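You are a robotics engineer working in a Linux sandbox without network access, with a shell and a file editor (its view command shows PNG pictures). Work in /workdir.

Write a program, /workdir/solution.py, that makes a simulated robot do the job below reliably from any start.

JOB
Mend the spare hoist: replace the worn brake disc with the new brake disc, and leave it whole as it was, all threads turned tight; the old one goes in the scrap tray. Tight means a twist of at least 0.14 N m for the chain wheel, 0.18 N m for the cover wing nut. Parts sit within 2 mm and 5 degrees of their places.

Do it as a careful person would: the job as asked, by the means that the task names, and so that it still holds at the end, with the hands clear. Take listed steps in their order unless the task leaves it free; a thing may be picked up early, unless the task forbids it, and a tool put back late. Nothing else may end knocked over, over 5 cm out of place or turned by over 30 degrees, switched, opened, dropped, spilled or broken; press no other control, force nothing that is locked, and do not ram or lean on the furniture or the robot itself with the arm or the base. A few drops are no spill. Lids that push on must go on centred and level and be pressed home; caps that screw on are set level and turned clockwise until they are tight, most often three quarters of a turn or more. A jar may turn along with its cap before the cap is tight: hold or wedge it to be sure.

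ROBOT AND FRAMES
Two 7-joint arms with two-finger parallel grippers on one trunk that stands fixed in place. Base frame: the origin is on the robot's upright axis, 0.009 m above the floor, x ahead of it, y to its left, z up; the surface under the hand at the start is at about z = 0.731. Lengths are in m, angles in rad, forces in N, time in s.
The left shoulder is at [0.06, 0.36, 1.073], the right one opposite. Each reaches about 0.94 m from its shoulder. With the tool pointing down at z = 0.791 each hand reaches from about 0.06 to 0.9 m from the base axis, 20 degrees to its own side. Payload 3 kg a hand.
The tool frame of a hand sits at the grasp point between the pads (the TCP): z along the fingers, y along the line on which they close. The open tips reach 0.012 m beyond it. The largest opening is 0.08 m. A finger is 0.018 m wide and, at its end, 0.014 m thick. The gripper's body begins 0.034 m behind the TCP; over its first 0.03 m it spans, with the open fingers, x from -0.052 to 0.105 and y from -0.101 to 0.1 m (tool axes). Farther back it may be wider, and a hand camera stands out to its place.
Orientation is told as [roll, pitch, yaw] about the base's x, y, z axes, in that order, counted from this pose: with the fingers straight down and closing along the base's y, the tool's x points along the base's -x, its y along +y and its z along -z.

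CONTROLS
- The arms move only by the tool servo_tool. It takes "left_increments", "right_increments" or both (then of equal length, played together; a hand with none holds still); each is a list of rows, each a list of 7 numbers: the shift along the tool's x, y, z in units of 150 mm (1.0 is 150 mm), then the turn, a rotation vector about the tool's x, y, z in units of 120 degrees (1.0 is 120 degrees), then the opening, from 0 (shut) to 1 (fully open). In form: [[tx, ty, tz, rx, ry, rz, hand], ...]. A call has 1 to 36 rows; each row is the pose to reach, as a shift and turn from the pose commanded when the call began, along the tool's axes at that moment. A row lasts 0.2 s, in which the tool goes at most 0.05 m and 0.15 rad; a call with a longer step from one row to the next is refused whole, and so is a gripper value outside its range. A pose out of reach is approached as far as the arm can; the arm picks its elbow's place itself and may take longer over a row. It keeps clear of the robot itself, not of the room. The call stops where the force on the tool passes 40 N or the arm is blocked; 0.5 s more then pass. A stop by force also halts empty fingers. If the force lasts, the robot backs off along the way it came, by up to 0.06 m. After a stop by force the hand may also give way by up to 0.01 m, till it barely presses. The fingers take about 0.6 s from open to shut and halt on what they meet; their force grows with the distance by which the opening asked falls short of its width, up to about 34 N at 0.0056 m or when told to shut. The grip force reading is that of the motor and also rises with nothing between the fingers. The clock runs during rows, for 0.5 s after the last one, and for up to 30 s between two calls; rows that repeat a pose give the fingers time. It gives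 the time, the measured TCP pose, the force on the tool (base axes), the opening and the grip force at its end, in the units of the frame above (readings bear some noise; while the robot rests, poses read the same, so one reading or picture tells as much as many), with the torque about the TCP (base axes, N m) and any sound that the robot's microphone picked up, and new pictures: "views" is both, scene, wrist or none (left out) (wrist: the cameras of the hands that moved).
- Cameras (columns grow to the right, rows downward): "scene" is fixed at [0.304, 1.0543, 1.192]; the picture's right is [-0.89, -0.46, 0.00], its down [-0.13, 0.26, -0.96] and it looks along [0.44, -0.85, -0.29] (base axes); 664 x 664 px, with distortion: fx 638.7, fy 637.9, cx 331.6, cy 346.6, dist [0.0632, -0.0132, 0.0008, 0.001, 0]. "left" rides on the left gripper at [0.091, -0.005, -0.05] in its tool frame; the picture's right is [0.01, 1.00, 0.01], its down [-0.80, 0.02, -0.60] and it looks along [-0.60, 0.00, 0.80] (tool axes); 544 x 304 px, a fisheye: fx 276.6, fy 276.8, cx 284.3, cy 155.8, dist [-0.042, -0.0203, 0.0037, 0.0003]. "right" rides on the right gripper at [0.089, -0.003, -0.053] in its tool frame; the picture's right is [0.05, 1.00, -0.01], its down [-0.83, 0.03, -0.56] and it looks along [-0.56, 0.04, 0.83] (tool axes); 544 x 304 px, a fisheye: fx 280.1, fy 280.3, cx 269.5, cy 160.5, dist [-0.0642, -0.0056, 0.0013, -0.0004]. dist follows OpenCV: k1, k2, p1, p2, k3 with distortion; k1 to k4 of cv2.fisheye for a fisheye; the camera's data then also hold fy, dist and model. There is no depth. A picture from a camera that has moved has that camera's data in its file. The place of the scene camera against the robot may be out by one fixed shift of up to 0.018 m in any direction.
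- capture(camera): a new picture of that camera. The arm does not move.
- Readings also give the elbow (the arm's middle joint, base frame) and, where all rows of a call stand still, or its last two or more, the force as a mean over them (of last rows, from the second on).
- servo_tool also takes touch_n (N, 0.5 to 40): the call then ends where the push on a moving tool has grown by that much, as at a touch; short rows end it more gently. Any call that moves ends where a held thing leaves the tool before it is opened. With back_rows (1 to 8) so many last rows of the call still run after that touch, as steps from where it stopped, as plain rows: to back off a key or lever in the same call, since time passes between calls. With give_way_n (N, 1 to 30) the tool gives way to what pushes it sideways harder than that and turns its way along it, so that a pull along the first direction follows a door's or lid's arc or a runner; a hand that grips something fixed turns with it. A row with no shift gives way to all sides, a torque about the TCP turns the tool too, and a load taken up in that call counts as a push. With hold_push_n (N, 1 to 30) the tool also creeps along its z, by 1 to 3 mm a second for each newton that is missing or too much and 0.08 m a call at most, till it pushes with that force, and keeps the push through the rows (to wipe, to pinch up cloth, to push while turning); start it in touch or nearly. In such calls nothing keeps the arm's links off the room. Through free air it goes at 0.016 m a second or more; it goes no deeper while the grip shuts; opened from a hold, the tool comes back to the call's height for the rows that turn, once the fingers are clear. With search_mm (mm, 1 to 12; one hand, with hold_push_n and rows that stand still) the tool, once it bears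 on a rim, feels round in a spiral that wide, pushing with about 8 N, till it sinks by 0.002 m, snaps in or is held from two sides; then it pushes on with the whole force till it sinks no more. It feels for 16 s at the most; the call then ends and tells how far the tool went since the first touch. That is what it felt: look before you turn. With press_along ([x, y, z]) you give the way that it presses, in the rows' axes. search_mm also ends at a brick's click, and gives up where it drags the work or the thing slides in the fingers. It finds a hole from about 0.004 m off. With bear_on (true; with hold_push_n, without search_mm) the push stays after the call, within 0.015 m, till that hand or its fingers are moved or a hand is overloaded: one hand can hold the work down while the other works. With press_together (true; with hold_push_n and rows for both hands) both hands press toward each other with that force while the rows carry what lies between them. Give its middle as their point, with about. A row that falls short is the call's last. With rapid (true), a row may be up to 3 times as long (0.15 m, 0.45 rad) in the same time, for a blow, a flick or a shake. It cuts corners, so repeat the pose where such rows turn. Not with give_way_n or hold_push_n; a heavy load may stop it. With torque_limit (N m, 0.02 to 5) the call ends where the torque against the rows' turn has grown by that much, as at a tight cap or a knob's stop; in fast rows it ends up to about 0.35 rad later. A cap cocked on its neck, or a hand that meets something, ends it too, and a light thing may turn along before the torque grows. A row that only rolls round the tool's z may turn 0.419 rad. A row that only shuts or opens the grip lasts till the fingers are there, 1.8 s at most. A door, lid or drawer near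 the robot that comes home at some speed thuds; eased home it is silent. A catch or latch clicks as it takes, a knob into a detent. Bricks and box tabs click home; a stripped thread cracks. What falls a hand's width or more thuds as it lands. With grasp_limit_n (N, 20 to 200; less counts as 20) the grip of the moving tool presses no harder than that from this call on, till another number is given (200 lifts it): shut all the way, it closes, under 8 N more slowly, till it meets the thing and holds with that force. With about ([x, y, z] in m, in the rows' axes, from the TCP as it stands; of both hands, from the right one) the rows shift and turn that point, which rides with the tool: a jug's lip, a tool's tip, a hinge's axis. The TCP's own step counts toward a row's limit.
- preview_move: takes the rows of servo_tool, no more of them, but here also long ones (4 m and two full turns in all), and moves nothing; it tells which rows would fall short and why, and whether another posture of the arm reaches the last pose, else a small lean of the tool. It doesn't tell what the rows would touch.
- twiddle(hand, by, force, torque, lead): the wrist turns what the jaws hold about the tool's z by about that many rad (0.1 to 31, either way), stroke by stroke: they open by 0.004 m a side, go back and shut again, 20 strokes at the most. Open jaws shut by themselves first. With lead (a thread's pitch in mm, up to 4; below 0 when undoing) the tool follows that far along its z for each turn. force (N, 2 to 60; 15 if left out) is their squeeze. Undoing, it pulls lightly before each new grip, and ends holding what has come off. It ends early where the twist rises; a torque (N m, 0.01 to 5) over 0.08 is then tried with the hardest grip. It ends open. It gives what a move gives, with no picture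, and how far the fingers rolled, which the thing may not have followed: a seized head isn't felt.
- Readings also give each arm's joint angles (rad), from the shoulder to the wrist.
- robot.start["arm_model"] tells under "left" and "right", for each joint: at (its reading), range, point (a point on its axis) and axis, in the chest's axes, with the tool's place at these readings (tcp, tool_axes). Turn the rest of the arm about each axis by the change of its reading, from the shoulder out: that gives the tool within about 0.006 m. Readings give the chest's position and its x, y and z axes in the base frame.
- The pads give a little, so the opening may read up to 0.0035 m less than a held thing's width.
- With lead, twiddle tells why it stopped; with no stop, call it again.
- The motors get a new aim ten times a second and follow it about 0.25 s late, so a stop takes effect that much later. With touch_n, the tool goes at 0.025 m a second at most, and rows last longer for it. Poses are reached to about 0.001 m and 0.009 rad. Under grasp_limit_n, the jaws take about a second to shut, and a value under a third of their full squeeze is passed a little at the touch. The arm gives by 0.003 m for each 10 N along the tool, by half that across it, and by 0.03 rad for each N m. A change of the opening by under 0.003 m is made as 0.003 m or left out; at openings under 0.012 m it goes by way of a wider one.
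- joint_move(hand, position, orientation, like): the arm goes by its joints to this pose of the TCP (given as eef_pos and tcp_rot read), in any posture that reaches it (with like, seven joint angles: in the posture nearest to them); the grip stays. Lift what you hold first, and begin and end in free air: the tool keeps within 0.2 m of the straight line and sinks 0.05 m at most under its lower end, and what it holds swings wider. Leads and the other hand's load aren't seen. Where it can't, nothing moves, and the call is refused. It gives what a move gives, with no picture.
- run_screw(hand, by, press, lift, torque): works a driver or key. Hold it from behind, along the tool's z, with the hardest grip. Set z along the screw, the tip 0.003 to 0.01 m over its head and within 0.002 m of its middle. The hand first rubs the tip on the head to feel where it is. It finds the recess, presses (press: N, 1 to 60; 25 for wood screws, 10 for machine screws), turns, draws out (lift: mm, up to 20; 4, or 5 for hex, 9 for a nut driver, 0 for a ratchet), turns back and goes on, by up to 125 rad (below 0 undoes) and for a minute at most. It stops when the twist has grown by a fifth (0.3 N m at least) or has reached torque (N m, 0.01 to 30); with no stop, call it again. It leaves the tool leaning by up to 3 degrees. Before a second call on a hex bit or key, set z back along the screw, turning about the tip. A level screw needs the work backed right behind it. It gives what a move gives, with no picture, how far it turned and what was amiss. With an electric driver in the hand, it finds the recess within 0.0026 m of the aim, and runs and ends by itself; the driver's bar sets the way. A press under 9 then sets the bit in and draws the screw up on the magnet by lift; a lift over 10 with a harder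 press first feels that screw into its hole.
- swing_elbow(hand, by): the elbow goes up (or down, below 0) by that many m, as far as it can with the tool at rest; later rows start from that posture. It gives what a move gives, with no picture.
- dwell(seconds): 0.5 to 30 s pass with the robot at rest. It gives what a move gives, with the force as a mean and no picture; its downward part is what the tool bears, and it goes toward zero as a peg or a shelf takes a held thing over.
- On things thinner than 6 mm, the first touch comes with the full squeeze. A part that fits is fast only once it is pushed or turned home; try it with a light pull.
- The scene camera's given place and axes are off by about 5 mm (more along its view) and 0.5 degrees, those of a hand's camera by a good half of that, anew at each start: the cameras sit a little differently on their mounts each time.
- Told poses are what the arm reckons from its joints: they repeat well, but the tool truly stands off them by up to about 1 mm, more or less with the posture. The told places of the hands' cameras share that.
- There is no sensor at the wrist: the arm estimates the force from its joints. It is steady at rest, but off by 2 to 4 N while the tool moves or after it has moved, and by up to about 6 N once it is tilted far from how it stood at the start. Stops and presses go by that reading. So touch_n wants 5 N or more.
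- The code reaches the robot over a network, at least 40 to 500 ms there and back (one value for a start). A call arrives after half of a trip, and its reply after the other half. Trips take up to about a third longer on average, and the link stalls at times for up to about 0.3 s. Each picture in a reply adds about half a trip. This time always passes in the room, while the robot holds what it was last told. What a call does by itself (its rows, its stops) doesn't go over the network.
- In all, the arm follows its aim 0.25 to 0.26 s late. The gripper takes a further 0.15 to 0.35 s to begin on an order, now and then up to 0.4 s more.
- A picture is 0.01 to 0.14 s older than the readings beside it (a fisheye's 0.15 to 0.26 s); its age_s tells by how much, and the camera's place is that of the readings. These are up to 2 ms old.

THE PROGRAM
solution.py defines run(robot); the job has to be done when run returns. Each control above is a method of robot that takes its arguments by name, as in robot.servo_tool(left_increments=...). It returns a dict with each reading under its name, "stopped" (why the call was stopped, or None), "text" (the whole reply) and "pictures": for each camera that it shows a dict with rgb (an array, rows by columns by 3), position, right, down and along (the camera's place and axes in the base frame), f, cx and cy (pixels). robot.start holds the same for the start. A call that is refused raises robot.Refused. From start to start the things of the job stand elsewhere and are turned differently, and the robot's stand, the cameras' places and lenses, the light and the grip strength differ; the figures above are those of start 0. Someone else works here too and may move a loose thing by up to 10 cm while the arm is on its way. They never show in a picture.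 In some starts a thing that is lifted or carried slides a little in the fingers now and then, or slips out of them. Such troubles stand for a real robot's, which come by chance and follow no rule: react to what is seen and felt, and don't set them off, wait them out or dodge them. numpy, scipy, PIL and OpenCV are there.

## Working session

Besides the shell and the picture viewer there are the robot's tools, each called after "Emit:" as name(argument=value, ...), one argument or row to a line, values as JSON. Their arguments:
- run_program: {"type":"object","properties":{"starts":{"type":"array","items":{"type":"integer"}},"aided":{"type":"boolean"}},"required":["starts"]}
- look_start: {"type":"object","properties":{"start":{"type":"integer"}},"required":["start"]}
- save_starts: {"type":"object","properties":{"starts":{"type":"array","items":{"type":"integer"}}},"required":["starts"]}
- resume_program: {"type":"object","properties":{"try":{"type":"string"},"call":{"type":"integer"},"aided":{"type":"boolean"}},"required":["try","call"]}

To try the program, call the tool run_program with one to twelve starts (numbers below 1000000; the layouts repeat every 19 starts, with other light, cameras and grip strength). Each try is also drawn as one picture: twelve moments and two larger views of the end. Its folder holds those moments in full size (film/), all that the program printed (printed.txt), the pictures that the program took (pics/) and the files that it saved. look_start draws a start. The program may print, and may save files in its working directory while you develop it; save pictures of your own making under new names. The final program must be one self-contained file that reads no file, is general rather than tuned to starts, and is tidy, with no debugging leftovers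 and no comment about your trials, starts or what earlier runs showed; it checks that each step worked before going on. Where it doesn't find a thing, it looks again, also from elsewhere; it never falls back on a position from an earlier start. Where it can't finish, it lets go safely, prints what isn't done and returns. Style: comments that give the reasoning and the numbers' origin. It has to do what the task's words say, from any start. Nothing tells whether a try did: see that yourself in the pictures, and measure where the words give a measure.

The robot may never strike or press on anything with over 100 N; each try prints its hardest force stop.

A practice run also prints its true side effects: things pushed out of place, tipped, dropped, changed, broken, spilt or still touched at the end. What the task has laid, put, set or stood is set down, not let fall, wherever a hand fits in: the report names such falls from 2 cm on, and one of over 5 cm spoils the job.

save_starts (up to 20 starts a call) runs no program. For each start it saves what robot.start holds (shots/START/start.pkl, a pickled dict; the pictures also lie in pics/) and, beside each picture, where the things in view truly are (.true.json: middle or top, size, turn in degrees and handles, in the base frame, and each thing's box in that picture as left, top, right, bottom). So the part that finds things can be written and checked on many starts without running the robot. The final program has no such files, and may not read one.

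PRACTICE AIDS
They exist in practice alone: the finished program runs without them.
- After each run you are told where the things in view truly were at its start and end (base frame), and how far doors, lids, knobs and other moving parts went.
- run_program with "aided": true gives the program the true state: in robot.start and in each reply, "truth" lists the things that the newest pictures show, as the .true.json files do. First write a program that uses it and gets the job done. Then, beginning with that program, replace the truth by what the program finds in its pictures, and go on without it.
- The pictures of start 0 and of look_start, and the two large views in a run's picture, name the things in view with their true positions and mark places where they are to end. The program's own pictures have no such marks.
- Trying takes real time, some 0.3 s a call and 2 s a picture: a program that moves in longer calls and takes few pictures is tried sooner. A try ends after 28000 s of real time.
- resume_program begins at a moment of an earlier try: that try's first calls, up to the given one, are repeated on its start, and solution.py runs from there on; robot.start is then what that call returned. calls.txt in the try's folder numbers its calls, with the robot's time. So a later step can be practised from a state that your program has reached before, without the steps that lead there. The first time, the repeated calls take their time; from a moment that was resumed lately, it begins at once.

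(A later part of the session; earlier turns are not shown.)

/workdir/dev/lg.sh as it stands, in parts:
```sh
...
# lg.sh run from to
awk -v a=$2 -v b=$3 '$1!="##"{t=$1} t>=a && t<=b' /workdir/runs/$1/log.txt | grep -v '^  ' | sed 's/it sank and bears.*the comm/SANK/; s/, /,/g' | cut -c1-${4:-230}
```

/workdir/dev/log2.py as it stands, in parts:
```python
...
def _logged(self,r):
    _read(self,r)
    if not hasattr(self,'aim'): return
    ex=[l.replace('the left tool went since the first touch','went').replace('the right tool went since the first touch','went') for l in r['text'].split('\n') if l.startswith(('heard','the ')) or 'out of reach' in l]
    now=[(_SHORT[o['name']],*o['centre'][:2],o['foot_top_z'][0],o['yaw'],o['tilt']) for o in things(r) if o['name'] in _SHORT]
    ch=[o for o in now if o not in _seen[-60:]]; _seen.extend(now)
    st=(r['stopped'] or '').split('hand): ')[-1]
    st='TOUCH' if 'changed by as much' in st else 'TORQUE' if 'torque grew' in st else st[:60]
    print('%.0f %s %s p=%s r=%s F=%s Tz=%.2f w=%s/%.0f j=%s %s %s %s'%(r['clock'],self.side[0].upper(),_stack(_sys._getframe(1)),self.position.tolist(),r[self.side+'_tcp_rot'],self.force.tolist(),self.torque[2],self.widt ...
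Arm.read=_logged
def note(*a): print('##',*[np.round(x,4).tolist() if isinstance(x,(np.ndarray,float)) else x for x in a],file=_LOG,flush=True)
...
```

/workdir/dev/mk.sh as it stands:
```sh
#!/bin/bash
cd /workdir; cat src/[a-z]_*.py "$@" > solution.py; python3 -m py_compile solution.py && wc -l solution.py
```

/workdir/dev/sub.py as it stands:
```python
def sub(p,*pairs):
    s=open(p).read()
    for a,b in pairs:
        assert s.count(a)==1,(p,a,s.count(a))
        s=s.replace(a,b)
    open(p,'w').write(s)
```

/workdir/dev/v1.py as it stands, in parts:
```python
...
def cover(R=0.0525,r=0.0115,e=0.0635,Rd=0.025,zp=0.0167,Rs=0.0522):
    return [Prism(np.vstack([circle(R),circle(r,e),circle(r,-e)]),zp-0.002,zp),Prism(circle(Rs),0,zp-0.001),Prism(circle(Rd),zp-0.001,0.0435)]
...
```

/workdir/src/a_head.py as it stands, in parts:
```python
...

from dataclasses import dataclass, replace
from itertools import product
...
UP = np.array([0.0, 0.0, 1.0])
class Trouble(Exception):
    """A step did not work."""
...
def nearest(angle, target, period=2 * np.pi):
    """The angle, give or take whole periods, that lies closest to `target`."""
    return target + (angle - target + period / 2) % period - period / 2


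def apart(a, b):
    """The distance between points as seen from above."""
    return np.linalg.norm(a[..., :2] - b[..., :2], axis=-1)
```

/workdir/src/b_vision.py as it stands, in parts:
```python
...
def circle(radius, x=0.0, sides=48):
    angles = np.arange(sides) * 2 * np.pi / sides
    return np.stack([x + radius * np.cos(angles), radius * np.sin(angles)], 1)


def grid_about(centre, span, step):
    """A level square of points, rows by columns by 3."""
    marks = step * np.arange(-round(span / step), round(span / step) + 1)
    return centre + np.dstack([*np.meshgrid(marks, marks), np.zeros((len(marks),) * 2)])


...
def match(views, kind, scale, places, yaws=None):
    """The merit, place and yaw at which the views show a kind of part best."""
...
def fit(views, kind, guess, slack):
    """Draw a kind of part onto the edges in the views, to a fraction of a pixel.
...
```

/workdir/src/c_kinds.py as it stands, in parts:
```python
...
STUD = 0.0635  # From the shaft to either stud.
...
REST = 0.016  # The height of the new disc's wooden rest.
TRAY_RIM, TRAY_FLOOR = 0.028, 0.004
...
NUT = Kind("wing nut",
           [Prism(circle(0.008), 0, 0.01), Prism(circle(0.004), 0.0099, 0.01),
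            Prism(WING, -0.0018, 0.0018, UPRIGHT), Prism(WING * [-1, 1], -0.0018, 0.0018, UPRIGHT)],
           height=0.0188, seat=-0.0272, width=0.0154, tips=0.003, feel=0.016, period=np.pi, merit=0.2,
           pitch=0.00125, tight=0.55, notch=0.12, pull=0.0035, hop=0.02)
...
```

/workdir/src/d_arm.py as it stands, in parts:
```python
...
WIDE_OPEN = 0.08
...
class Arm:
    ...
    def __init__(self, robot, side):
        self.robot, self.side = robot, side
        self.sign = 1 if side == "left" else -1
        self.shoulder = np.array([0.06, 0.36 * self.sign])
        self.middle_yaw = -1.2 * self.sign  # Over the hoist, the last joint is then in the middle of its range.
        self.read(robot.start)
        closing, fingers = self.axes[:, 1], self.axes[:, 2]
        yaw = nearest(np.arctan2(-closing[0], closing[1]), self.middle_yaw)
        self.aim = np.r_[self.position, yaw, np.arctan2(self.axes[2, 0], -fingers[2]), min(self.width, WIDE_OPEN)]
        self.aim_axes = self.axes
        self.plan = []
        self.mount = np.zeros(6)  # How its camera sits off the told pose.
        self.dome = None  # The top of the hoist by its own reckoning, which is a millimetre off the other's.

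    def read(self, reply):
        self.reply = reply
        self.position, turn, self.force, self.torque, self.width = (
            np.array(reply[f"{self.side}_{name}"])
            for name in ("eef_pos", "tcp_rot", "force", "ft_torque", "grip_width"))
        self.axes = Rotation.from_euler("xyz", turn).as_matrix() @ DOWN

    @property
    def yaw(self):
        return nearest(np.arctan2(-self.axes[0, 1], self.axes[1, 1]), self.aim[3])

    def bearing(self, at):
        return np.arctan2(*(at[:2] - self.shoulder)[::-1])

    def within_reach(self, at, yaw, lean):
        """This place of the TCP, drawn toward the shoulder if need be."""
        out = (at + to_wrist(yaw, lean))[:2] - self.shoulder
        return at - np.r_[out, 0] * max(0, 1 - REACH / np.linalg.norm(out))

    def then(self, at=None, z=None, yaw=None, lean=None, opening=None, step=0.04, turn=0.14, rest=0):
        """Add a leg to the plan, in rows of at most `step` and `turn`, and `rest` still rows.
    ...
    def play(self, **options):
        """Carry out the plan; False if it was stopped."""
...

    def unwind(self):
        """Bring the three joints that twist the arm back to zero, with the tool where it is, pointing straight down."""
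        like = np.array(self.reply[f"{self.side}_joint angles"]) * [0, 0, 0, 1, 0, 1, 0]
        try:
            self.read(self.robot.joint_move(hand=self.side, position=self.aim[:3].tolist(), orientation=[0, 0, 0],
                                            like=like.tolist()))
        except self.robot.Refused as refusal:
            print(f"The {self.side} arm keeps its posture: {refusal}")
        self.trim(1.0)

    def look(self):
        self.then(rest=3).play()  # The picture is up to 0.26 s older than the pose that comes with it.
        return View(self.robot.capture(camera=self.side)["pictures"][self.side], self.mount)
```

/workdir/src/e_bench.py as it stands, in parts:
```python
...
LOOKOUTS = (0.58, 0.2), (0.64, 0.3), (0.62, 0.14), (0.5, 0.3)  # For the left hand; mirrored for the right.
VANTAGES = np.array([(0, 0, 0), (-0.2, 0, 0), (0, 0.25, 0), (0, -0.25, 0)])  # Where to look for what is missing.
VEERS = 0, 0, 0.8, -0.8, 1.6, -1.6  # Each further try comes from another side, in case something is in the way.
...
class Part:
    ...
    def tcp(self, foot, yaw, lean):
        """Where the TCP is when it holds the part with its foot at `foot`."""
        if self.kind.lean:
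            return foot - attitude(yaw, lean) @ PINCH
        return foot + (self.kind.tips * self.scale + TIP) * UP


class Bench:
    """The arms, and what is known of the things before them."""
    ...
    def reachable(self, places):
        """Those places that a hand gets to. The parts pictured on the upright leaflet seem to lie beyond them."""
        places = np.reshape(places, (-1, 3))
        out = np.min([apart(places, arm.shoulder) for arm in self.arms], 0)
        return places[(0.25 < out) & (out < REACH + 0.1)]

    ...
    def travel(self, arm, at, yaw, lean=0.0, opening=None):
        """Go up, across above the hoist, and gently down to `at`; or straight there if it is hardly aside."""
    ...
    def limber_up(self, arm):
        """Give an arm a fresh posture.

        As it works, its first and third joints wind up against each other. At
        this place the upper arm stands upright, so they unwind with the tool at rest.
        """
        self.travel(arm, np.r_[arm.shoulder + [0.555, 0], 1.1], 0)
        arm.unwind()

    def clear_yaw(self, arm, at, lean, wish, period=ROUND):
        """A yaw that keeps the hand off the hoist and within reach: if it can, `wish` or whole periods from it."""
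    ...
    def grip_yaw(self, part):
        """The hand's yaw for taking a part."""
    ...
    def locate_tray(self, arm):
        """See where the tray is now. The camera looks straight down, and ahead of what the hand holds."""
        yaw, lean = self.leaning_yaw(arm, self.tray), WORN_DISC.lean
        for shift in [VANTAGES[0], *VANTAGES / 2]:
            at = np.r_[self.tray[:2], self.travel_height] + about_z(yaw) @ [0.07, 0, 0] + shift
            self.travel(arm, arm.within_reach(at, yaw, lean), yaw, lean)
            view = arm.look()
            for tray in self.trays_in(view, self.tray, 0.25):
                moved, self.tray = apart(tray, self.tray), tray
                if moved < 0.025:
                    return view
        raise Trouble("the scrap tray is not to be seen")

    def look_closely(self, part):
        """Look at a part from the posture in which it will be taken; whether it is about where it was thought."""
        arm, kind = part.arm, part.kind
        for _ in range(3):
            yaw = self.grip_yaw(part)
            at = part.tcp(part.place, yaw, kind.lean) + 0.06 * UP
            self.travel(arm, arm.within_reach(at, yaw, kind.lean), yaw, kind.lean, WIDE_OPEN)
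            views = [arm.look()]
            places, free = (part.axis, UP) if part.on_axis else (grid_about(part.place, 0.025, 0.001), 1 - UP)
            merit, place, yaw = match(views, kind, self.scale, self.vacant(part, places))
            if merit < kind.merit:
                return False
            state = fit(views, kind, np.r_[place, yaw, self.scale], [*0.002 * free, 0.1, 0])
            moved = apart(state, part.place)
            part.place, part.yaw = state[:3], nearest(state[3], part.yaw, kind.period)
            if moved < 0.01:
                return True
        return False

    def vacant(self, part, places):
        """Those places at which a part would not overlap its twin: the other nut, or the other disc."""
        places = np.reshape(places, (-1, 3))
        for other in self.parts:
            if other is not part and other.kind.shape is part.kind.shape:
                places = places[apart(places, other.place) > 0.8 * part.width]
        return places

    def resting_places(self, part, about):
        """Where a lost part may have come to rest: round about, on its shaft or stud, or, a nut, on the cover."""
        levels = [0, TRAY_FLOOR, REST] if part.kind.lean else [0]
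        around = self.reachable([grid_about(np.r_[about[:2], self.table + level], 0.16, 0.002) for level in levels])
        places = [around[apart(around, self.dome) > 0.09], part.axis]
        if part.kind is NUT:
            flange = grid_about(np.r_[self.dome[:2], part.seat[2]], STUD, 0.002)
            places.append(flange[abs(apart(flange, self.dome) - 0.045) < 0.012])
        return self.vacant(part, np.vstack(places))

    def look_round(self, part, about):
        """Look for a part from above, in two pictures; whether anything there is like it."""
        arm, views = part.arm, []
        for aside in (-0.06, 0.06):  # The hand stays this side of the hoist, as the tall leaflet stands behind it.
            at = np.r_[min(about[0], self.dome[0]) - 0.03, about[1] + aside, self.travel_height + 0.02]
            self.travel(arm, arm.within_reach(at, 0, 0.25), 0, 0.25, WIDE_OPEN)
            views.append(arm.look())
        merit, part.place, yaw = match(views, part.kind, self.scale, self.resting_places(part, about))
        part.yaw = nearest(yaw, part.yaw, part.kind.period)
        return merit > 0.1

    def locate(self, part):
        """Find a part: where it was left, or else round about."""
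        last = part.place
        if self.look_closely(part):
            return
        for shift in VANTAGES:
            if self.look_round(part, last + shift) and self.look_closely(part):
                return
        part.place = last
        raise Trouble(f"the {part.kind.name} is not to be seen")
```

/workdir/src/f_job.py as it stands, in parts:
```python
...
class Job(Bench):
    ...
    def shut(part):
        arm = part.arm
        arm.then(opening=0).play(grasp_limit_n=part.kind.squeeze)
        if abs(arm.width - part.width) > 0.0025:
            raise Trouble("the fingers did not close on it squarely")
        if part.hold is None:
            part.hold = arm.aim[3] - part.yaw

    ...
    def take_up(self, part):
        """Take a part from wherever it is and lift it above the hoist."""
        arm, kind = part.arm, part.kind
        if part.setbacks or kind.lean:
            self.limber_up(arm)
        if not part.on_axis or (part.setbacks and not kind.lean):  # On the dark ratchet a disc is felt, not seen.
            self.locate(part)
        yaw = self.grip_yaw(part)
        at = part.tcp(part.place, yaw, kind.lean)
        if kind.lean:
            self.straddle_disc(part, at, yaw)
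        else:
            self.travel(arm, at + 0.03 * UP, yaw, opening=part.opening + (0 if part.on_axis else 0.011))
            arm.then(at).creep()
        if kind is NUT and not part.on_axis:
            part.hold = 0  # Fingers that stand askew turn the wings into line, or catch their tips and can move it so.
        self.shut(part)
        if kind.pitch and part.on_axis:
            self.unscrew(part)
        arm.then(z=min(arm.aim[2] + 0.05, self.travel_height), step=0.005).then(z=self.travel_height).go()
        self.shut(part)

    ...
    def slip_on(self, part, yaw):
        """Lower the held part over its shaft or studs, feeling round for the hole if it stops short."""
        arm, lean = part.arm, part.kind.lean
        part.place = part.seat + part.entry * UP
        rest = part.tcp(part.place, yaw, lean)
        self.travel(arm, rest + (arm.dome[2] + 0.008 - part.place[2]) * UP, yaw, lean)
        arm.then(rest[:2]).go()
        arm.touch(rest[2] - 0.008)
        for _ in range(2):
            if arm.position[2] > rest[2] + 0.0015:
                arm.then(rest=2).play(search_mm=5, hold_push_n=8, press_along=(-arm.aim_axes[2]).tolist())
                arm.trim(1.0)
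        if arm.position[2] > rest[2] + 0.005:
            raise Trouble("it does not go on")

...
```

```bash
cd /workdir && cp -r src src_039 && cat > /tmp/e.py <<'EOF'
import sys; sys.path.insert(0,'dev')
from sub import sub
s=open('src/d_arm.py').read()
old=s[s.index("    def unwind(self):"):s.index("    def look(self):")]
sub('src/d_arm.py',
(old,'''    def unwind(self):
        """Go by the joints to the posture in which the three that twist the arm stand at zero."""
        try:
            self.read(self.robot.joint_move(hand=self.side, position=[0.45, 0.36 * self.sign, 1.15],
                                            orientation=[0, 0, 0], like=[0, -0.53, 0, 2.39, 0, 1.28, 0]))
        except self.robot.Refused as refusal:
            print(f"The {self.side} arm keeps its posture: {refusal}")
        self.reckon_anew()

'''),
('''        self.read(robot.start)
        closing, fingers = self.axes[:, 1], self.axes[:, 2]
        yaw = nearest(np.arctan2(-closing[0], closing[1]), self.middle_yaw)
        self.aim = np.r_[self.position, yaw, np.arctan2(self.axes[2, 0], -fingers[2]), min(self.width, WIDE_OPEN)]
        self.aim_axes = self.axes
''','''        self.read(robot.start)
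        self.reckon_anew()
'''),
('''    @property
    def yaw(self):
''','''    def reckon_anew(self):
        closing, fingers = self.axes[:, 1], self.axes[:, 2]
        yaw = nearest(np.arctan2(-closing[0], closing[1]), self.middle_yaw)
        lean = np.arctan2(self.axes[2, 0], -fingers[2])
        self.aim, self.aim_axes = np.r_[self.position, yaw, lean, np.clip(self.width, 0, WIDE_OPEN)], self.axes

    @property
    def yaw(self):
'''))

s=open('src/e_bench.py').read()
old=s[s.index("    def look_closely(self, part):"):]
sub('src/e_bench.py',
(old,'''    def vacant(self, part, places):
        """Those places at which a part would not overlap its twin: the other nut, or the other disc."""
        places = np.reshape(places, (-1, 3))
        for other in self.parts:
            if other is not part and other.kind.shape is part.kind.shape:
                places = places[apart(places, other.place) > 0.8 * part.width]
        return places

    def resting_places(self, part, about):
        """Where a lost part may have come to rest: round about, on its shaft or stud, or, a nut, on the cover."""
        levels = [0, TRAY_FLOOR, REST] if part.kind.lean else [0]
        around = self.reachable([grid_about(np.r_[about[:2], self.table + level], 0.16, 0.002) for level in levels])
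        places = [around[apart(around, self.dome) > 0.11], part.axis]
        if part.kind is NUT:
            flange = grid_about(np.r_[self.dome[:2], part.seat[2]], STUD, 0.002)
            places.append(flange[abs(apart(flange, self.dome) - 0.045) < 0.012])
        return self.vacant(part, np.vstack(places))

    def look_round(self, arm, about):
        """Three pictures from above. Fingers and shadows, which may pass for a nut in one, move between them."""
        # The hand stays clear of the robot's body, and this side of the hoist, as the tall leaflet stands behind it.
        middle, views = [np.clip(about[0], 0.35, self.dome[0]) - 0.03, about[1]], []
        for aside in circle(0.05, sides=3):
            self.travel(arm, arm.within_reach(np.r_[middle + aside, self.travel_height], 0, 0.25), 0, 0.25, 0)
            views.append(arm.look())
        return views

    def guesses(self, part):
        """Copies of a part at the places where it may be: where it was left, then what is most like it from above."""
        yield copy(part)
        for about in part.place + VANTAGES:
            views, places = self.look_round(part.arm, about), self.resting_places(part, about)
            for _ in range(2):
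                guess = copy(part)
                merit, guess.place, guess.yaw = match(views, part.kind, self.scale, places)
                places = places[apart(places, guess.place) > 0.03]
                if merit > part.kind.merit / 2.5:
                    yield guess

    def look_closely(self, part, guess):
        """Whether a part is about where it is guessed to be; if so, note its place and yaw.

        The first look is from the posture in which it will be taken. If that leaves a doubt, as the edge of the
        hand's shadow does, more come from either side; the more pictures, the less merit comes by chance.
        """
        arm, kind, views = part.arm, part.kind, []
        for veer, share in (0, 1), (0.6, 0.8), (-0.6, 0.7):
            wish = self.grip_yaw(guess) + veer
            at = guess.tcp(guess.place, wish, kind.lean) + 0.06 * UP
            yaw = self.clear_yaw(arm, at, kind.lean, wish)
            self.travel(arm, arm.within_reach(at, yaw, kind.lean), yaw, kind.lean, WIDE_OPEN)
            views.append(arm.look())
            places, free = (part.axis, UP) if guess.on_axis else (grid_about(guess.place, 0.025, 0.001), 1 - UP)
            merit, place, yaw = match(views, kind, self.scale, self.vacant(part, places))
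            if merit < kind.merit / 2:
                return False
            if merit > share * kind.merit:
                state = fit(views, kind, np.r_[place, yaw, self.scale], [*0.002 * free, 0.1, 0])
                if apart(state, guess.place) < 0.01:
                    part.place, part.yaw = state[:3], nearest(state[3], part.yaw, kind.period)
                    return True
                guess.place, guess.yaw = state[:3], state[3]
        return False

    def locate(self, part):
        if not any(self.look_closely(part, guess) for guess in self.guesses(part)):
            raise Trouble(f"the {part.kind.name} is not to be seen")


'''),
("""VANTAGES = np.array([(0, 0, 0), (-0.2, 0, 0), (0, 0.25, 0), (0, -0.25, 0)])""","""VANTAGES = np.array([(0, 0, 0), (-0.1, 0, 0), (0, 0.13, 0), (0, -0.13, 0)])"""),
("""[VANTAGES[0], *VANTAGES / 2]""","""[VANTAGES[0], *VANTAGES]"""),
("""        As it works, its first and third joints wind up against each other. At
        this place the upper arm stands upright, so they unwind with the tool at rest.
""","""        As it works, its first and third joints wind up against each other. At this
        place the upper arm stands upright, so they unwind without swinging the tool.
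"""))
sub('src/a_head.py',("from dataclasses import","from copy import copy\nfrom dataclasses import"))
sub('src/c_kinds.py',("period=np.pi, merit=0.2,","period=np.pi, merit=0.22,"))
sub('src/f_job.py',
("""        arm.then(opening=0).play(grasp_limit_n=part.kind.squeeze)
        if abs(""","""        for _ in range(2):
            if arm.aim[5] or arm.width > part.width + 0.001:
                arm.then(opening=0).play(grasp_limit_n=part.kind.squeeze)
        if abs("""),
("""        if part.setbacks or kind.lean:
            self.limber_up(arm)
""","""        self.limber_up(arm)
"""))
EOF
python3 /tmp/e.py; awk 'length>120' src/*.py; grep -n "def shut" -A12 src/f_job.py
```

```text
13:    def shut(part):
14-        arm = part.arm
15-        for _ in range(2):
16-            if arm.aim[5] or arm.width > part.width + 0.001:
17-                arm.then(opening=0).play(grasp_limit_n=part.kind.squeeze)
18-        if abs(arm.width - part.width) > 0.0025:
19-            raise Trouble("the fingers did not close on it squarely")
20-        if part.hold is None:
21-            part.hold = arm.aim[3] - part.yaw
22-
23-    @staticmethod
24-    def let_go(part):
25-        arm = part.arm
```

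```bash
cd /workdir && cat > /tmp/e.py <<'EOF'
import sys; sys.path.insert(0,'dev')
from sub import sub
sub('src/f_job.py',
("""        for _ in range(2):
            if arm.aim[5] or arm.width > part.width + 0.001:
                arm.then(opening=0).play(grasp_limit_n=part.kind.squeeze)
        if abs(arm.width - part.width) > 0.0025:
            raise""","""        for _ in range(2):  # The gripper may begin late.
            arm.then(opening=0).play(grasp_limit_n=part.kind.squeeze)
            if abs(arm.width - part.width) < 0.0025:
                break
        else:
            raise"""))
EOF
python3 /tmp/e.py
cat > dev/moved1.py <<'EOF'


# emulate moved parts: the remembered place is wrong by up to 0.1 m; for nuts the false candidates are looked at first
_tu=Job.take_up; _mv=set(); _g=Bench.guesses
def _take_up(self,part):
    if not part.on_axis and id(part) not in _mv:
        _mv.add(id(part)); rng=np.random.default_rng(int(part.place[0]*1e7)); part.true=part.place
        while True:
            a=rng.uniform(0,6.28); p=part.place+rng.uniform(0.04,0.1)*np.array([np.cos(a),np.sin(a),0])
            if apart(p,self.dome)>0.15 and apart(p,part.arm.shoulder)<0.8: break
        part.place=p; note('MOVED',part.kind.name,part.true,p)
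    return _tu(self,part)
Job.take_up=_take_up
def _guesses(self,part):
    g=_g(self,part); yield next(g)
    if part.kind is NUT:
        first=next(g,None)
        for k,x in zip(range(3),g):
            if apart(x.place,first.place)>0.03: note('FALSEGUESS',x.place); yield x; break
        if first: yield first
    yield from g
Bench.guesses=_guesses
EOF
sed -i "s/\[\[2,4,5,6\]\]/[[0,2,4,5,6]]/" dev/log2.py; dev/mk.sh dev/log2.py dev/moved1.py
```

```text
1176 solution.py
```

Emit:
run_program(
  starts=[140,141,145,146,138,133,147,144],
  aided=true,
)

```text
start 140: the program ran to its end; ended at 2165 s after 821 calls; force stops 0; side effects: none; picture: runs/042_start140/film.png
truly, at the start (base frame, m): bronze backing ring middle [0.655, 0.084, 0.829], turned -92.0 degrees; ratchet middle [0.655, 0.084, 0.836], turned -92.0 degrees; new brake disc middle [0.529, 0.291, 0.761], turned 62.0 degrees; hoist cover middle [0.655, 0.084, 0.877], turned -92.0 degrees; chain wheel middle [0.655, 0.084, 0.863], turned -92.0 degrees; cover wing nut middle [0.657, 0.146, 0.881], turned 58.0 degrees; cover wing nut middle [0.653, 0.022, 0.881], turned 139.0 degrees; hoist scrap top [0.674, -0.287, 0.745], turned -101.0 degrees; disc rest middle [0.532, 0.287, 0.75], turned -103.0 degrees; hoist leaflet middle [0.875, 0.47, 0.875], turned -78.0 degrees; scrap tray middle [0.674, -0.287, 0.755], turned -101.0 degrees
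truly, at the end (base frame, m): bronze backing ring middle [0.655, 0.084, 0.829], turned -92.0 degrees; ratchet middle [0.655, 0.084, 0.836], turned -92.0 degrees; hoist cover middle [0.655, 0.084, 0.877], turned -92.0 degrees; chain wheel middle [0.655, 0.084, 0.863], turned 12.0 degrees; cover wing nut middle [0.657, 0.146, 0.881], turned -20.0 degrees; cover wing nut middle [0.653, 0.022, 0.881], turned -69.0 degrees; worn brake disc middle [0.676, -0.286, 0.748], turned -112.0 degrees; hoist scrap top [0.674, -0.287, 0.745], turned -101.0 degrees; disc rest middle [0.532, 0.288, 0.75], turned -103.0 degrees
The hoist is mended.

start 141: the program ran to its end; ended at 1705 s after 779 calls; force stops 0; side effects: none; picture: runs/042_start141/film.png
truly, at the start (base frame, m): bronze backing ring middle [0.704, 0.124, 0.821], turned -88.0 degrees; ratchet middle [0.704, 0.124, 0.828], turned -88.0 degrees; new brake disc middle [0.543, 0.3, 0.753], turned 75.0 degrees; hoist cover middle [0.704, 0.124, 0.869], turned -88.0 degrees; chain wheel middle [0.704, 0.124, 0.855], turned -88.0 degrees; cover wing nut middle [0.702, 0.186, 0.873], turned -88.0 degrees; cover wing nut middle [0.706, 0.062, 0.873], turned -88.0 degrees; worn brake disc middle [0.704, 0.124, 0.835], turned -88.0 degrees; hoist scrap top [0.588, -0.172, 0.737], turned -87.0 degrees; disc rest middle [0.542, 0.298, 0.742], turned -84.0 degrees; scrap tray middle [0.588, -0.172, 0.746], turned -87.0 degrees
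truly, at the end (base frame, m): bronze backing ring middle [0.704, 0.124, 0.821], turned -88.0 degrees; ratchet middle [0.704, 0.124, 0.828], turned -88.0 degrees; new brake disc middle [0.704, 0.123, 0.835], turned 55.0 degrees; hoist cover middle [0.705, 0.124, 0.869], turned -89.0 degrees; chain wheel middle [0.704, 0.124, 0.855], turned 47.0 degrees; cover wing nut middle [0.702, 0.186, 0.873], turned -82.0 degrees; cover wing nut middle [0.706, 0.062, 0.873], turned -73.0 degrees; worn brake disc middle [0.588, -0.171, 0.74], turned -100.0 degrees; hoist scrap top [0.588, -0.172, 0.737], turned -87.0 degrees; disc rest middle [0.542, 0.298, 0.742], turned -84.0 degrees
The hoist is mended.

start 145: the program ran to its end; ended at 2044 s after 871 calls; force stops 0; side effects: none; picture: runs/042_start145/film.png
truly, at the start (base frame, m): bronze backing ring middle [0.764, 0.063, 0.833], turned -96.0 degrees; ratchet middle [0.764, 0.063, 0.84], turned -96.0 degrees; new brake disc middle [0.625, 0.246, 0.765], turned 81.0 degrees; hoist cover middle [0.764, 0.063, 0.881], turned -96.0 degrees; chain wheel middle [0.764, 0.063, 0.866], turned -96.0 degrees; cover wing nut middle [0.771, 0.124, 0.884], turned -96.0 degrees; cover wing nut middle [0.758, 0.002, 0.884], turned -96.0 degrees; hoist scrap top [0.642, -0.199, 0.75], turned -147.0 degrees; scrap tray middle [0.642, -0.199, 0.76], turned -147.0 degrees; disc rest middle [0.627, 0.247, 0.754], turned -111.0 degrees
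truly, at the end (base frame, m): bronze backing ring middle [0.764, 0.063, 0.833], turned -96.0 degrees; ratchet middle [0.765, 0.063, 0.84], turned -96.0 degrees; hoist cover middle [0.765, 0.062, 0.881], turned -96.0 degrees; chain wheel middle [0.764, 0.063, 0.866], turned 78.0 degrees; cover wing nut middle [0.771, 0.124, 0.884], turned -78.0 degrees; cover wing nut middle [0.758, 0.002, 0.884], turned -142.0 degrees; worn brake disc middle [0.637, -0.194, 0.753], turned -111.0 degrees; hoist scrap top [0.642, -0.199, 0.75], turned -147.0 degrees
Trouble with the cover: it slipped out of the left hand.
Trouble with the cover: it does not go on.
Trouble with the cover: it does not go on.
The hoist is mended.

start 146: the program ran to its end; ended at 1709 s after 757 calls; force stops 0; side effects: none; picture: runs/042_start146/film.png
truly, at the start (base frame, m): bronze backing ring middle [0.672, 0.095, 0.827], turned -88.0 degrees; ratchet middle [0.672, 0.095, 0.834], turned -88.0 degrees; new brake disc middle [0.582, 0.256, 0.757], turned 76.0 degrees; hoist cover middle [0.672, 0.095, 0.876], turned -88.0 degrees; chain wheel middle [0.672, 0.095, 0.862], turned -88.0 degrees; cover wing nut middle [0.67, 0.158, 0.882], turned 28.0 degrees; cover wing nut middle [0.674, 0.032, 0.88], turned -88.0 degrees; worn brake disc middle [0.672, 0.095, 0.841], turned -88.0 degrees; hoist scrap top [0.68, -0.164, 0.742], turned -64.0 degrees; scrap tray middle [0.68, -0.164, 0.752], turned -64.0 degrees; disc rest middle [0.586, 0.253, 0.746], turned -130.0 degrees
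truly, at the end (base frame, m): bronze backing ring middle [0.672, 0.095, 0.827], turned -88.0 degrees; ratchet middle [0.672, 0.095, 0.834], turned -88.0 degrees; new brake disc middle [0.673, 0.095, 0.841], turned 60.0 degrees; hoist cover middle [0.672, 0.095, 0.876], turned -89.0 degrees; chain wheel middle [0.672, 0.095, 0.862], turned 61.0 degrees; cover wing nut middle [0.67, 0.158, 0.88], turned -119.0 degrees; cover wing nut middle [0.674, 0.032, 0.88], turned -133.0 degrees; worn brake disc middle [0.674, -0.164, 0.745], turned -102.0 degrees; hoist scrap top [0.68, -0.164, 0.742], turned -64.0 degrees
The hoist is mended.

start 138: the program ran to its end; ended at 2049 s after 937 calls; force stops 0; side effects: none; picture: runs/042_start138/film.png
truly, at the start (base frame, m): bronze backing ring middle [0.747, -0.075, 0.829], turned -96.0 degrees; ratchet middle [0.747, -0.075, 0.836], turned -96.0 degrees; new brake disc middle [0.848, 0.182, 0.76], turned 49.0 degrees; hoist cover middle [0.747, -0.075, 0.877], turned -96.0 degrees; chain wheel middle [0.747, -0.075, 0.862], turned -96.0 degrees; cover wing nut middle [0.753, -0.013, 0.88], turned -96.0 degrees; cover wing nut middle [0.74, -0.136, 0.88], turned -96.0 degrees; worn brake disc middle [0.747, -0.075, 0.843], turned -96.0 degrees; hoist scrap top [0.795, -0.31, 0.746], turned -94.0 degrees; disc rest middle [0.849, 0.18, 0.75], turned -106.0 degrees
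truly, at the end (base frame, m): bronze backing ring middle [0.747, -0.075, 0.829], turned -96.0 degrees; ratchet middle [0.747, -0.075, 0.836], turned -96.0 degrees; new brake disc middle [0.747, -0.075, 0.843], turned 27.0 degrees; hoist cover middle [0.747, -0.075, 0.877], turned -96.0 degrees; chain wheel middle [0.747, -0.075, 0.862], turned 24.0 degrees; cover wing nut middle [0.753, -0.013, 0.88], turned -66.0 degrees; cover wing nut middle [0.74, -0.136, 0.88], turned -71.0 degrees; worn brake disc middle [0.797, -0.31, 0.749], turned -116.0 degrees; hoist scrap top [0.795, -0.31, 0.746], turned -94.0 degrees
Trouble with the cover: it slipped out of the right hand.
Trouble with the cover: it slipped out of the right hand.
Trouble with the cover: the right hand felt nothing beneath it.
The hoist is mended.

start 133: the program ran to its end; ended at 1801 s after 796 calls; force stops 0; side effects: none; picture: runs/042_start133/film.png
truly, at the start (base frame, m): bronze backing ring middle [0.732, 0.133, 0.819], turned -85.0 degrees; ratchet middle [0.732, 0.133, 0.826], turned -85.0 degrees; new brake disc middle [0.721, 0.386, 0.75], turned 64.0 degrees; hoist cover middle [0.732, 0.133, 0.868], turned -85.0 degrees; chain wheel middle [0.732, 0.133, 0.853], turned -85.0 degrees; cover wing nut middle [0.726, 0.195, 0.873], turned 176.0 degrees; cover wing nut middle [0.738, 0.071, 0.872], turned -91.0 degrees; worn brake disc middle [0.732, 0.133, 0.833], turned -85.0 degrees; hoist scrap top [0.646, -0.1, 0.735], turned -69.0 degrees; scrap tray middle [0.646, -0.1, 0.745], turned -69.0 degrees
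truly, at the end (base frame, m): bronze backing ring middle [0.732, 0.133, 0.819], turned -85.0 degrees; ratchet middle [0.731, 0.133, 0.826], turned -86.0 degrees; new brake disc middle [0.732, 0.133, 0.833], turned 19.0 degrees; hoist cover middle [0.732, 0.132, 0.868], turned -85.0 degrees; chain wheel middle [0.732, 0.133, 0.853], turned 69.0 degrees; cover wing nut middle [0.726, 0.195, 0.871], turned 31.0 degrees; cover wing nut middle [0.541, 0.333, 0.74], turned 20.0 degrees; worn brake disc middle [0.648, -0.099, 0.738], turned -96.0 degrees; hoist scrap top [0.646, -0.1, 0.735], turned -69.0 degrees
Trouble with the wing nut: the left hand met something on its way.
Trouble with the wing nut: the left hand met something on its way.
Trouble with the wing nut: the left hand met something on its way.
Trouble with the wing nut: the left hand met something on its way.
Trouble with the wing nut: the left hand met something on its way.
Trouble with the wing nut: the left hand met something on its way.
Stopped: every try with the wing nut failed. Not done: screw on the wing nut.

start 147: the program ran to its end; ended at 1713 s after 762 calls; force stops 0; side effects: none; picture: runs/042_start147/film.png
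truly, at the start (base frame, m): bronze backing ring middle [0.728, 0.089, 0.839], turned -96.0 degrees; ratchet middle [0.728, 0.089, 0.847], turned -97.0 degrees; new brake disc middle [0.798, 0.233, 0.767], turned -127.0 degrees; hoist cover middle [0.728, 0.089, 0.891], turned -96.0 degrees; chain wheel middle [0.728, 0.089, 0.875], turned -96.0 degrees; cover wing nut middle [0.735, 0.154, 0.895], turned -132.0 degrees; cover wing nut middle [0.72, 0.023, 0.897], turned -37.0 degrees; worn brake disc middle [0.728, 0.089, 0.854], turned -97.0 degrees; hoist scrap top [0.757, -0.297, 0.751], turned -143.0 degrees
truly, at the end (base frame, m): bronze backing ring middle [0.728, 0.089, 0.839], turned -96.0 degrees; ratchet middle [0.728, 0.089, 0.847], turned -96.0 degrees; new brake disc middle [0.728, 0.088, 0.854], turned -60.0 degrees; hoist cover middle [0.728, 0.089, 0.891], turned -97.0 degrees; chain wheel middle [0.728, 0.089, 0.875], turned -69.0 degrees; cover wing nut middle [0.735, 0.154, 0.894], turned -71.0 degrees; cover wing nut middle [0.539, -0.112, 0.757], turned -161.0 degrees; worn brake disc middle [0.758, -0.297, 0.754], turned -115.0 degrees; hoist scrap top [0.758, -0.297, 0.751], turned -143.0 degrees
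Trouble with the wing nut: the left hand met something on its way.
Trouble with the wing nut: the left hand met something on its way.
Trouble with the wing nut: the left hand met something on its way.
Trouble with the wing nut: the left hand met something on its way.
Trouble with the wing nut: the left hand met something on its way.
Trouble with the wing nut: the left hand met something on its way.
Stopped: every try with the wing nut failed. Not done: screw on the wing nut.

start 144: the program ran to its end; ended at 1865 s after 787 calls; force stops 0; side effects: none; picture: runs/042_start144/film.png
truly, at the start (base frame, m): bronze backing ring middle [0.653, -0.028, 0.831], turned -92.0 degrees; ratchet middle [0.653, -0.028, 0.838], turned -92.0 degrees; new brake disc middle [0.609, 0.228, 0.763], turned 86.0 degrees; hoist cover middle [0.653, -0.028, 0.88], turned -92.0 degrees; chain wheel middle [0.653, -0.028, 0.865], turned -92.0 degrees; cover wing nut middle [0.655, 0.034, 0.884], turned 16.0 degrees; cover wing nut middle [0.651, -0.09, 0.885], turned -84.0 degrees; hoist scrap top [0.562, -0.351, 0.747], turned -128.0 degrees; disc rest middle [0.612, 0.227, 0.752], turned -94.0 degrees; scrap tray middle [0.562, -0.351, 0.757], turned -128.0 degrees
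truly, at the end (base frame, m): bronze backing ring middle [0.653, -0.028, 0.831], turned -92.0 degrees; ratchet middle [0.653, -0.028, 0.838], turned -92.0 degrees; hoist cover middle [0.654, -0.028, 0.88], turned -92.0 degrees; chain wheel middle [0.653, -0.028, 0.865], turned 7.0 degrees; cover wing nut middle [0.655, 0.034, 0.884], turned -125.0 degrees; cover wing nut middle [0.651, -0.09, 0.884], turned 15.0 degrees; worn brake disc middle [0.562, -0.349, 0.75], turned -118.0 degrees; hoist scrap top [0.562, -0.351, 0.747], turned -128.0 degrees; scrap tray middle [0.562, -0.351, 0.757], turned -128.0 degrees
The hoist is mended.
```

```bash
cd /workdir && for s in 133 147 140; do f=runs/042_start$s/log.txt; grep '## survey' $f | cut -c1-60; n=$(grep -n 'MOVED wing' $f | tail -1 | cut -d: -f1); sed -n "$n,\$p" $f | grep -B1 'TROUBLE\|## match\|## fit\|MOVED\|FALSEG' | grep -v '^--\|## look' | sed 's/, /,/g' | cut -c1-170 | head -14; done; for f in runs/042*/log.txt; do grep -A22 FALSEG $f | grep 'FALSEG\|## match' | awk '/FALSEG/{printf " | "} /match/{printf "%s:%s ", $5,$6}' | cut -c1-150; echo; done
```

```text
## survey 0.9805 -1.4756 0.7306 [0.7315, 0.1328, 0.8885] [0.
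## MOVED wing nut [0.5417,0.3335,0.7306] [0.5765,0.3649,0.7306]
## match wing nut 1 0.0936 [0.5745,0.3879,0.7306] 1.82
## match wing nut 3 0.2552 [0.5425,0.3329,0.7306] 0.39
## match wing nut 3 0.15 [0.6545,0.2129,0.7306] 0.91
## FALSEGUESS [0.6545,0.2129,0.7306]
## match wing nut 1 0.2241 [0.6555,0.2119,0.7306] 0.91
## fit wing nut [0.6558,0.2121,0.7306,0.9698,0.9805]
1625 L screw_on/_take_up/take_up/creep p=[0.6566,0.212,0.7648] r=[0.005,-0.013,-0.904] F=[-0.5,0.5,2.3] Tz=0.17 w=0.0396/0 j=[0.1,0.2,-0.2,0.5,-0.5] TOUCH  
## TROUBLE screw_on/_take_up/take_up/creep the left hand met something on its way
## match wing nut 1 0.1828 [0.6658,0.2041,0.7306] 0.78
## match wing nut 2 0.1617 [0.6658,0.2051,0.7306] 0.78
## match wing nut 3 0.1577 [0.6558,0.2111,0.7306] 1.04
## fit wing nut [0.6562,0.2121,0.7306,0.941,0.9805]
1661 L screw_on/_take_up/take_up/creep p=[0.6569,0.2116,0.7651] r=[0.004,-0.007,-0.827] F=[-1.6,-0.7,1.6] Tz=0.05 w=0.0396/0 j=[0.2,0.1,-0.1,0.5,-0.5] TOUCH  
## survey 1.0301 -1.684 0.7464 [0.7271, 0.0881, 0.9122] [0.7
## MOVED wing nut [0.5379,-0.1119,0.7464] [0.583,-0.1284,0.7464]
## match wing nut 1 0.0577 [0.607,-0.1494,0.7464] 2.21
## match wing nut 3 0.2619 [0.539,-0.1124,0.7464] 3.12
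## match wing nut 3 0.119 [0.647,0.0056,0.7464] 2.08
## FALSEGUESS [0.647,0.0056,0.7464]
## match wing nut 1 0.1988 [0.644,0.0056,0.7464] 2.21
## match wing nut 2 0.201 [0.644,0.0056,0.7464] 2.21
## fit wing nut [0.6438,0.0053,0.7464,2.2455,1.0301]
1533 L screw_on/_take_up/take_up/creep p=[0.6446,0.005,0.7766] r=[-0.002,0.0,0.773] F=[0.2,2.4,0.5] Tz=0.02 w=0.0408/0 j=[0.4,0.2,-0.2,0.7,1.5] TOUCH  
## TROUBLE screw_on/_take_up/take_up/creep the left hand met something on its way
## match wing nut 1 0.1995 [0.6458,0.0063,0.7464] 2.08
## match wing nut 2 0.2115 [0.6458,0.0063,0.7464] 2.08
## fit wing nut [0.6449,0.0056,0.7464,2.0582,1.0301]
1564 L screw_on/_take_up/take_up/creep p=[0.6451,0.0055,0.7765] r=[-0.007,-0.006,0.786] F=[0.1,1.7,0.8] Tz=0.11 w=0.0408/0 j=[0.4,0.2,-0.2,0.7,1.5] TOUCH  
## survey 0.975 -1.6068 0.7411 [0.6554, 0.0842, 0.8981] [0.6
## MOVED wing nut [0.4662,-0.1157,0.7411] [0.4929,-0.0369,0.7411]
## match wing nut 1 0.1738 [0.4679,-0.0319,0.7411] 0.13
## match wing nut 2 0.0804 [0.4679,-0.0319,0.7411] 0.13
## match wing nut 3 0.2028 [0.4669,-0.1169,0.7411] 0.39
## match wing nut 3 0.0961 [0.5109,-0.1709,0.7411] 1.56
## FALSEGUESS [0.5109,-0.1709,0.7411]
## match wing nut 1 0.0791 [0.5239,-0.1799,0.7411] 0.0
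## match wing nut 1 0.2608 [0.4659,-0.1149,0.7411] 0.78
## fit wing nut [0.4658,-0.1158,0.7411,0.8196,0.975]
 | 1:0.2978  | 1:0.2241 1:0.1828 

 | 1:0.1387 2:0.0934 1:0.285 

 | 1:0.1863 2:0.1296 3:0.1307 1:0.2203  | 1:0.0791 1:0.2608 

 | 1:0.0714 1:0.2088 2:0.2544  | 1:0.1061 1:0.2766 

 | 1:0.0993 1:0.2215  | 1:0.0517 1:0.2813 

 | 1:0.1695 2:0.1017 1:0.2626  | 1:0.1471 2:0.0902 1:0.3202 

 | 1:0.1415 2:0.1044 1:0.2892  | 1:0.1705 2:0.1095 1:0.3288 

 | 1:0.1364 2:0.0751 1:0.2333  | 1:0.1988 2:0.201 
```

```bash
cd /workdir && f=runs/042_start145/log.txt; grep '## survey' $f | cut -c1-60; n=$(grep -n 'MOVED cover' $f | tail -1 | cut -d: -f1); sed -n "$n,\$p" $f | grep 'TROUBLE\|## fit cover\|lay_on/slip_on\|lay_on/take_up \|lay_on/take_up/shut' | sed 's/, /,/g; s/ j=\[[^]]*\]//; s/lay_on.//; s/it sank and bears.*the comm/SANK/' | cut -c1-230 | head -42
```

```text
## survey 0.965 -1.6797 0.7454 [0.7643, 0.0629, 0.9008] [0.7
## fit cover [0.4753,-0.1472,0.7454,1.4517,0.965]
## TROUBLE _take_up/take_up/take_stop it slipped out of the left hand
## fit cover [0.475,-0.1458,0.7454,1.4572,0.965]
1232 L slip_on/travel p=[0.7644,0.0635,0.9614] r=[0.002,-0.002,-0.105] F=[1.6,-2.0,-2.7] Tz=-0.10 w=0.0472/20   [('cover',0.765,0.063,0.916,-93.0,0)]
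1234 L slip_on/travel/creep p=[0.7644,0.0629,0.9515] r=[0.002,0.0,-0.113] F=[1.4,-1.6,-2.0] Tz=-0.09 w=0.0472/19   [('cover',0.764,0.063,0.907,-94.0,0)]
1235 L slip_on p=[0.7644,0.0629,0.9515] r=[0.002,0.0,-0.113] F=[1.6,-1.4,-1.9] Tz=-0.10 w=0.0472/20   
1242 L slip_on/touch p=[0.7648,0.0626,0.9193] r=[0.002,0.0,-0.105] F=[1.3,-0.7,-2.5] Tz=-0.08 w=0.0472/19 TOUCH  [('cover',0.765,0.063,0.874,-93.0,0)]
1244 L slip_on/touch p=[0.7645,0.0623,0.9193] r=[0.002,0.0,-0.105] F=[1.0,0.2,-2.9] Tz=0.02 w=0.0472/19 TOUCH  [('cover',0.764,0.062,0.874,-93.0,1)]
1256 L slip_on p=[0.757,0.0624,0.9139] r=[0.031,0.0,-0.112] F=[1.5,0.6,-5.3] Tz=-0.01 w=0.0472/19 SANK ['went: [-0.0077,0.0003,-0.0054]'] [('cover',0.76,0.064,0.858,-93.0,10)]
1266 L slip_on p=[0.7557,0.06,0.9096] r=[0.028,-0.002,-0.157] F=[-2.6,0.5,-1.1] Tz=-0.08 w=0.0474/20 SANK ['went: [-0.0016,-0.0024,-0.0042]'] [('cover',0.758,0.062,0.852,-91.0,12)]
## TROUBLE slip_on it does not go on
## fit cover [0.4734,-0.1476,0.7454,1.5632,0.965]
1323 L slip_on/travel p=[0.7643,0.0634,0.9605] r=[-0.003,0.0,-0.107] F=[0.1,-1.0,-1.1] Tz=0.03 w=0.0472/19   [('cover',0.765,0.063,0.913,-94.0,0)]
1325 L slip_on/travel/creep p=[0.7648,0.0627,0.9513] r=[-0.003,0.002,-0.105] F=[0.8,-0.3,-2.0] Tz=0.03 w=0.0472/18   [('cover',0.765,0.062,0.904,-94.0,0)]
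1326 L slip_on p=[0.7648,0.0627,0.9513] r=[-0.003,0.002,-0.105] F=[1.0,-0.3,-1.9] Tz=0.05 w=0.0472/19   
1333 L slip_on/touch p=[0.7646,0.0632,0.9214] r=[0.0,-0.007,-0.114] F=[2.3,-2.4,0.5] Tz=0.07 w=0.0472/19 TOUCH  [('cover',0.765,0.063,0.874,-94.0,0)]
1334 L slip_on/touch p=[0.7643,0.0632,0.9214] r=[0.0,-0.007,-0.114] F=[2.0,-1.4,0.7] Tz=0.10 w=0.0472/19 TOUCH  
1349 L slip_on p=[0.7571,0.0607,0.9111] r=[0.073,0.007,-0.157] F=[-0.1,-2.2,2.3] Tz=0.04 w=0.0472/19 SANK ['went: [-0.0071,-0.0024,-0.0103]'] [('cover',0.76,0.063,0.853,-93.0,10)]
1366 L slip_on p=[0.7557,0.0601,0.9084] r=[0.0,-0.007,-0.195] F=[-3.9,-1.4,6.1] Tz=0.08 w=0.0476/20  ['went: [-0.0015,-0.0012,-0.0023]'] [('cover',0.757,0.062,0.85,-91.0,14)]
## TROUBLE slip_on it does not go on
## fit cover [0.4738,-0.1479,0.7454,1.547,0.965]
1425 L slip_on/travel p=[0.7644,0.0629,0.9607] r=[0.0,0.002,-0.108] F=[0.3,-2.0,-2.4] Tz=-0.08 w=0.0474/19   [('cover',0.765,0.063,0.918,-96.0,0)]
1427 L slip_on/travel/creep p=[0.7645,0.0627,0.9518] r=[0.0,0.002,-0.108] F=[-0.7,-1.6,-3.2] Tz=0.08 w=0.0474/19   [('cover',0.765,0.063,0.909,-96.0,0)]
1428 L slip_on p=[0.7645,0.0627,0.9519] r=[0.0,0.002,-0.108] F=[-0.5,-1.5,-3.4] Tz=0.09 w=0.0474/19   
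1436 L slip_on/touch p=[0.7643,0.0624,0.9085] r=[0.0,0.002,-0.108] F=[1.3,-1.8,-2.3] Tz=0.00 w=0.0474/20   [('cover',0.765,0.062,0.866,-96.0,0)]
1439 L slip_on/touch p=[0.7646,0.0623,0.9017] r=[0.0,0.0,-0.108] F=[1.5,-0.4,-1.4] Tz=0.03 w=0.0474/19 TOUCH  [('cover',0.765,0.062,0.86,-96.0,0)]
1440 L slip_on/touch p=[0.7646,0.0623,0.9017] r=[0.0,0.0,-0.108] F=[1.7,-0.3,-1.4] Tz=0.06 w=0.0474/19 TOUCH  
```

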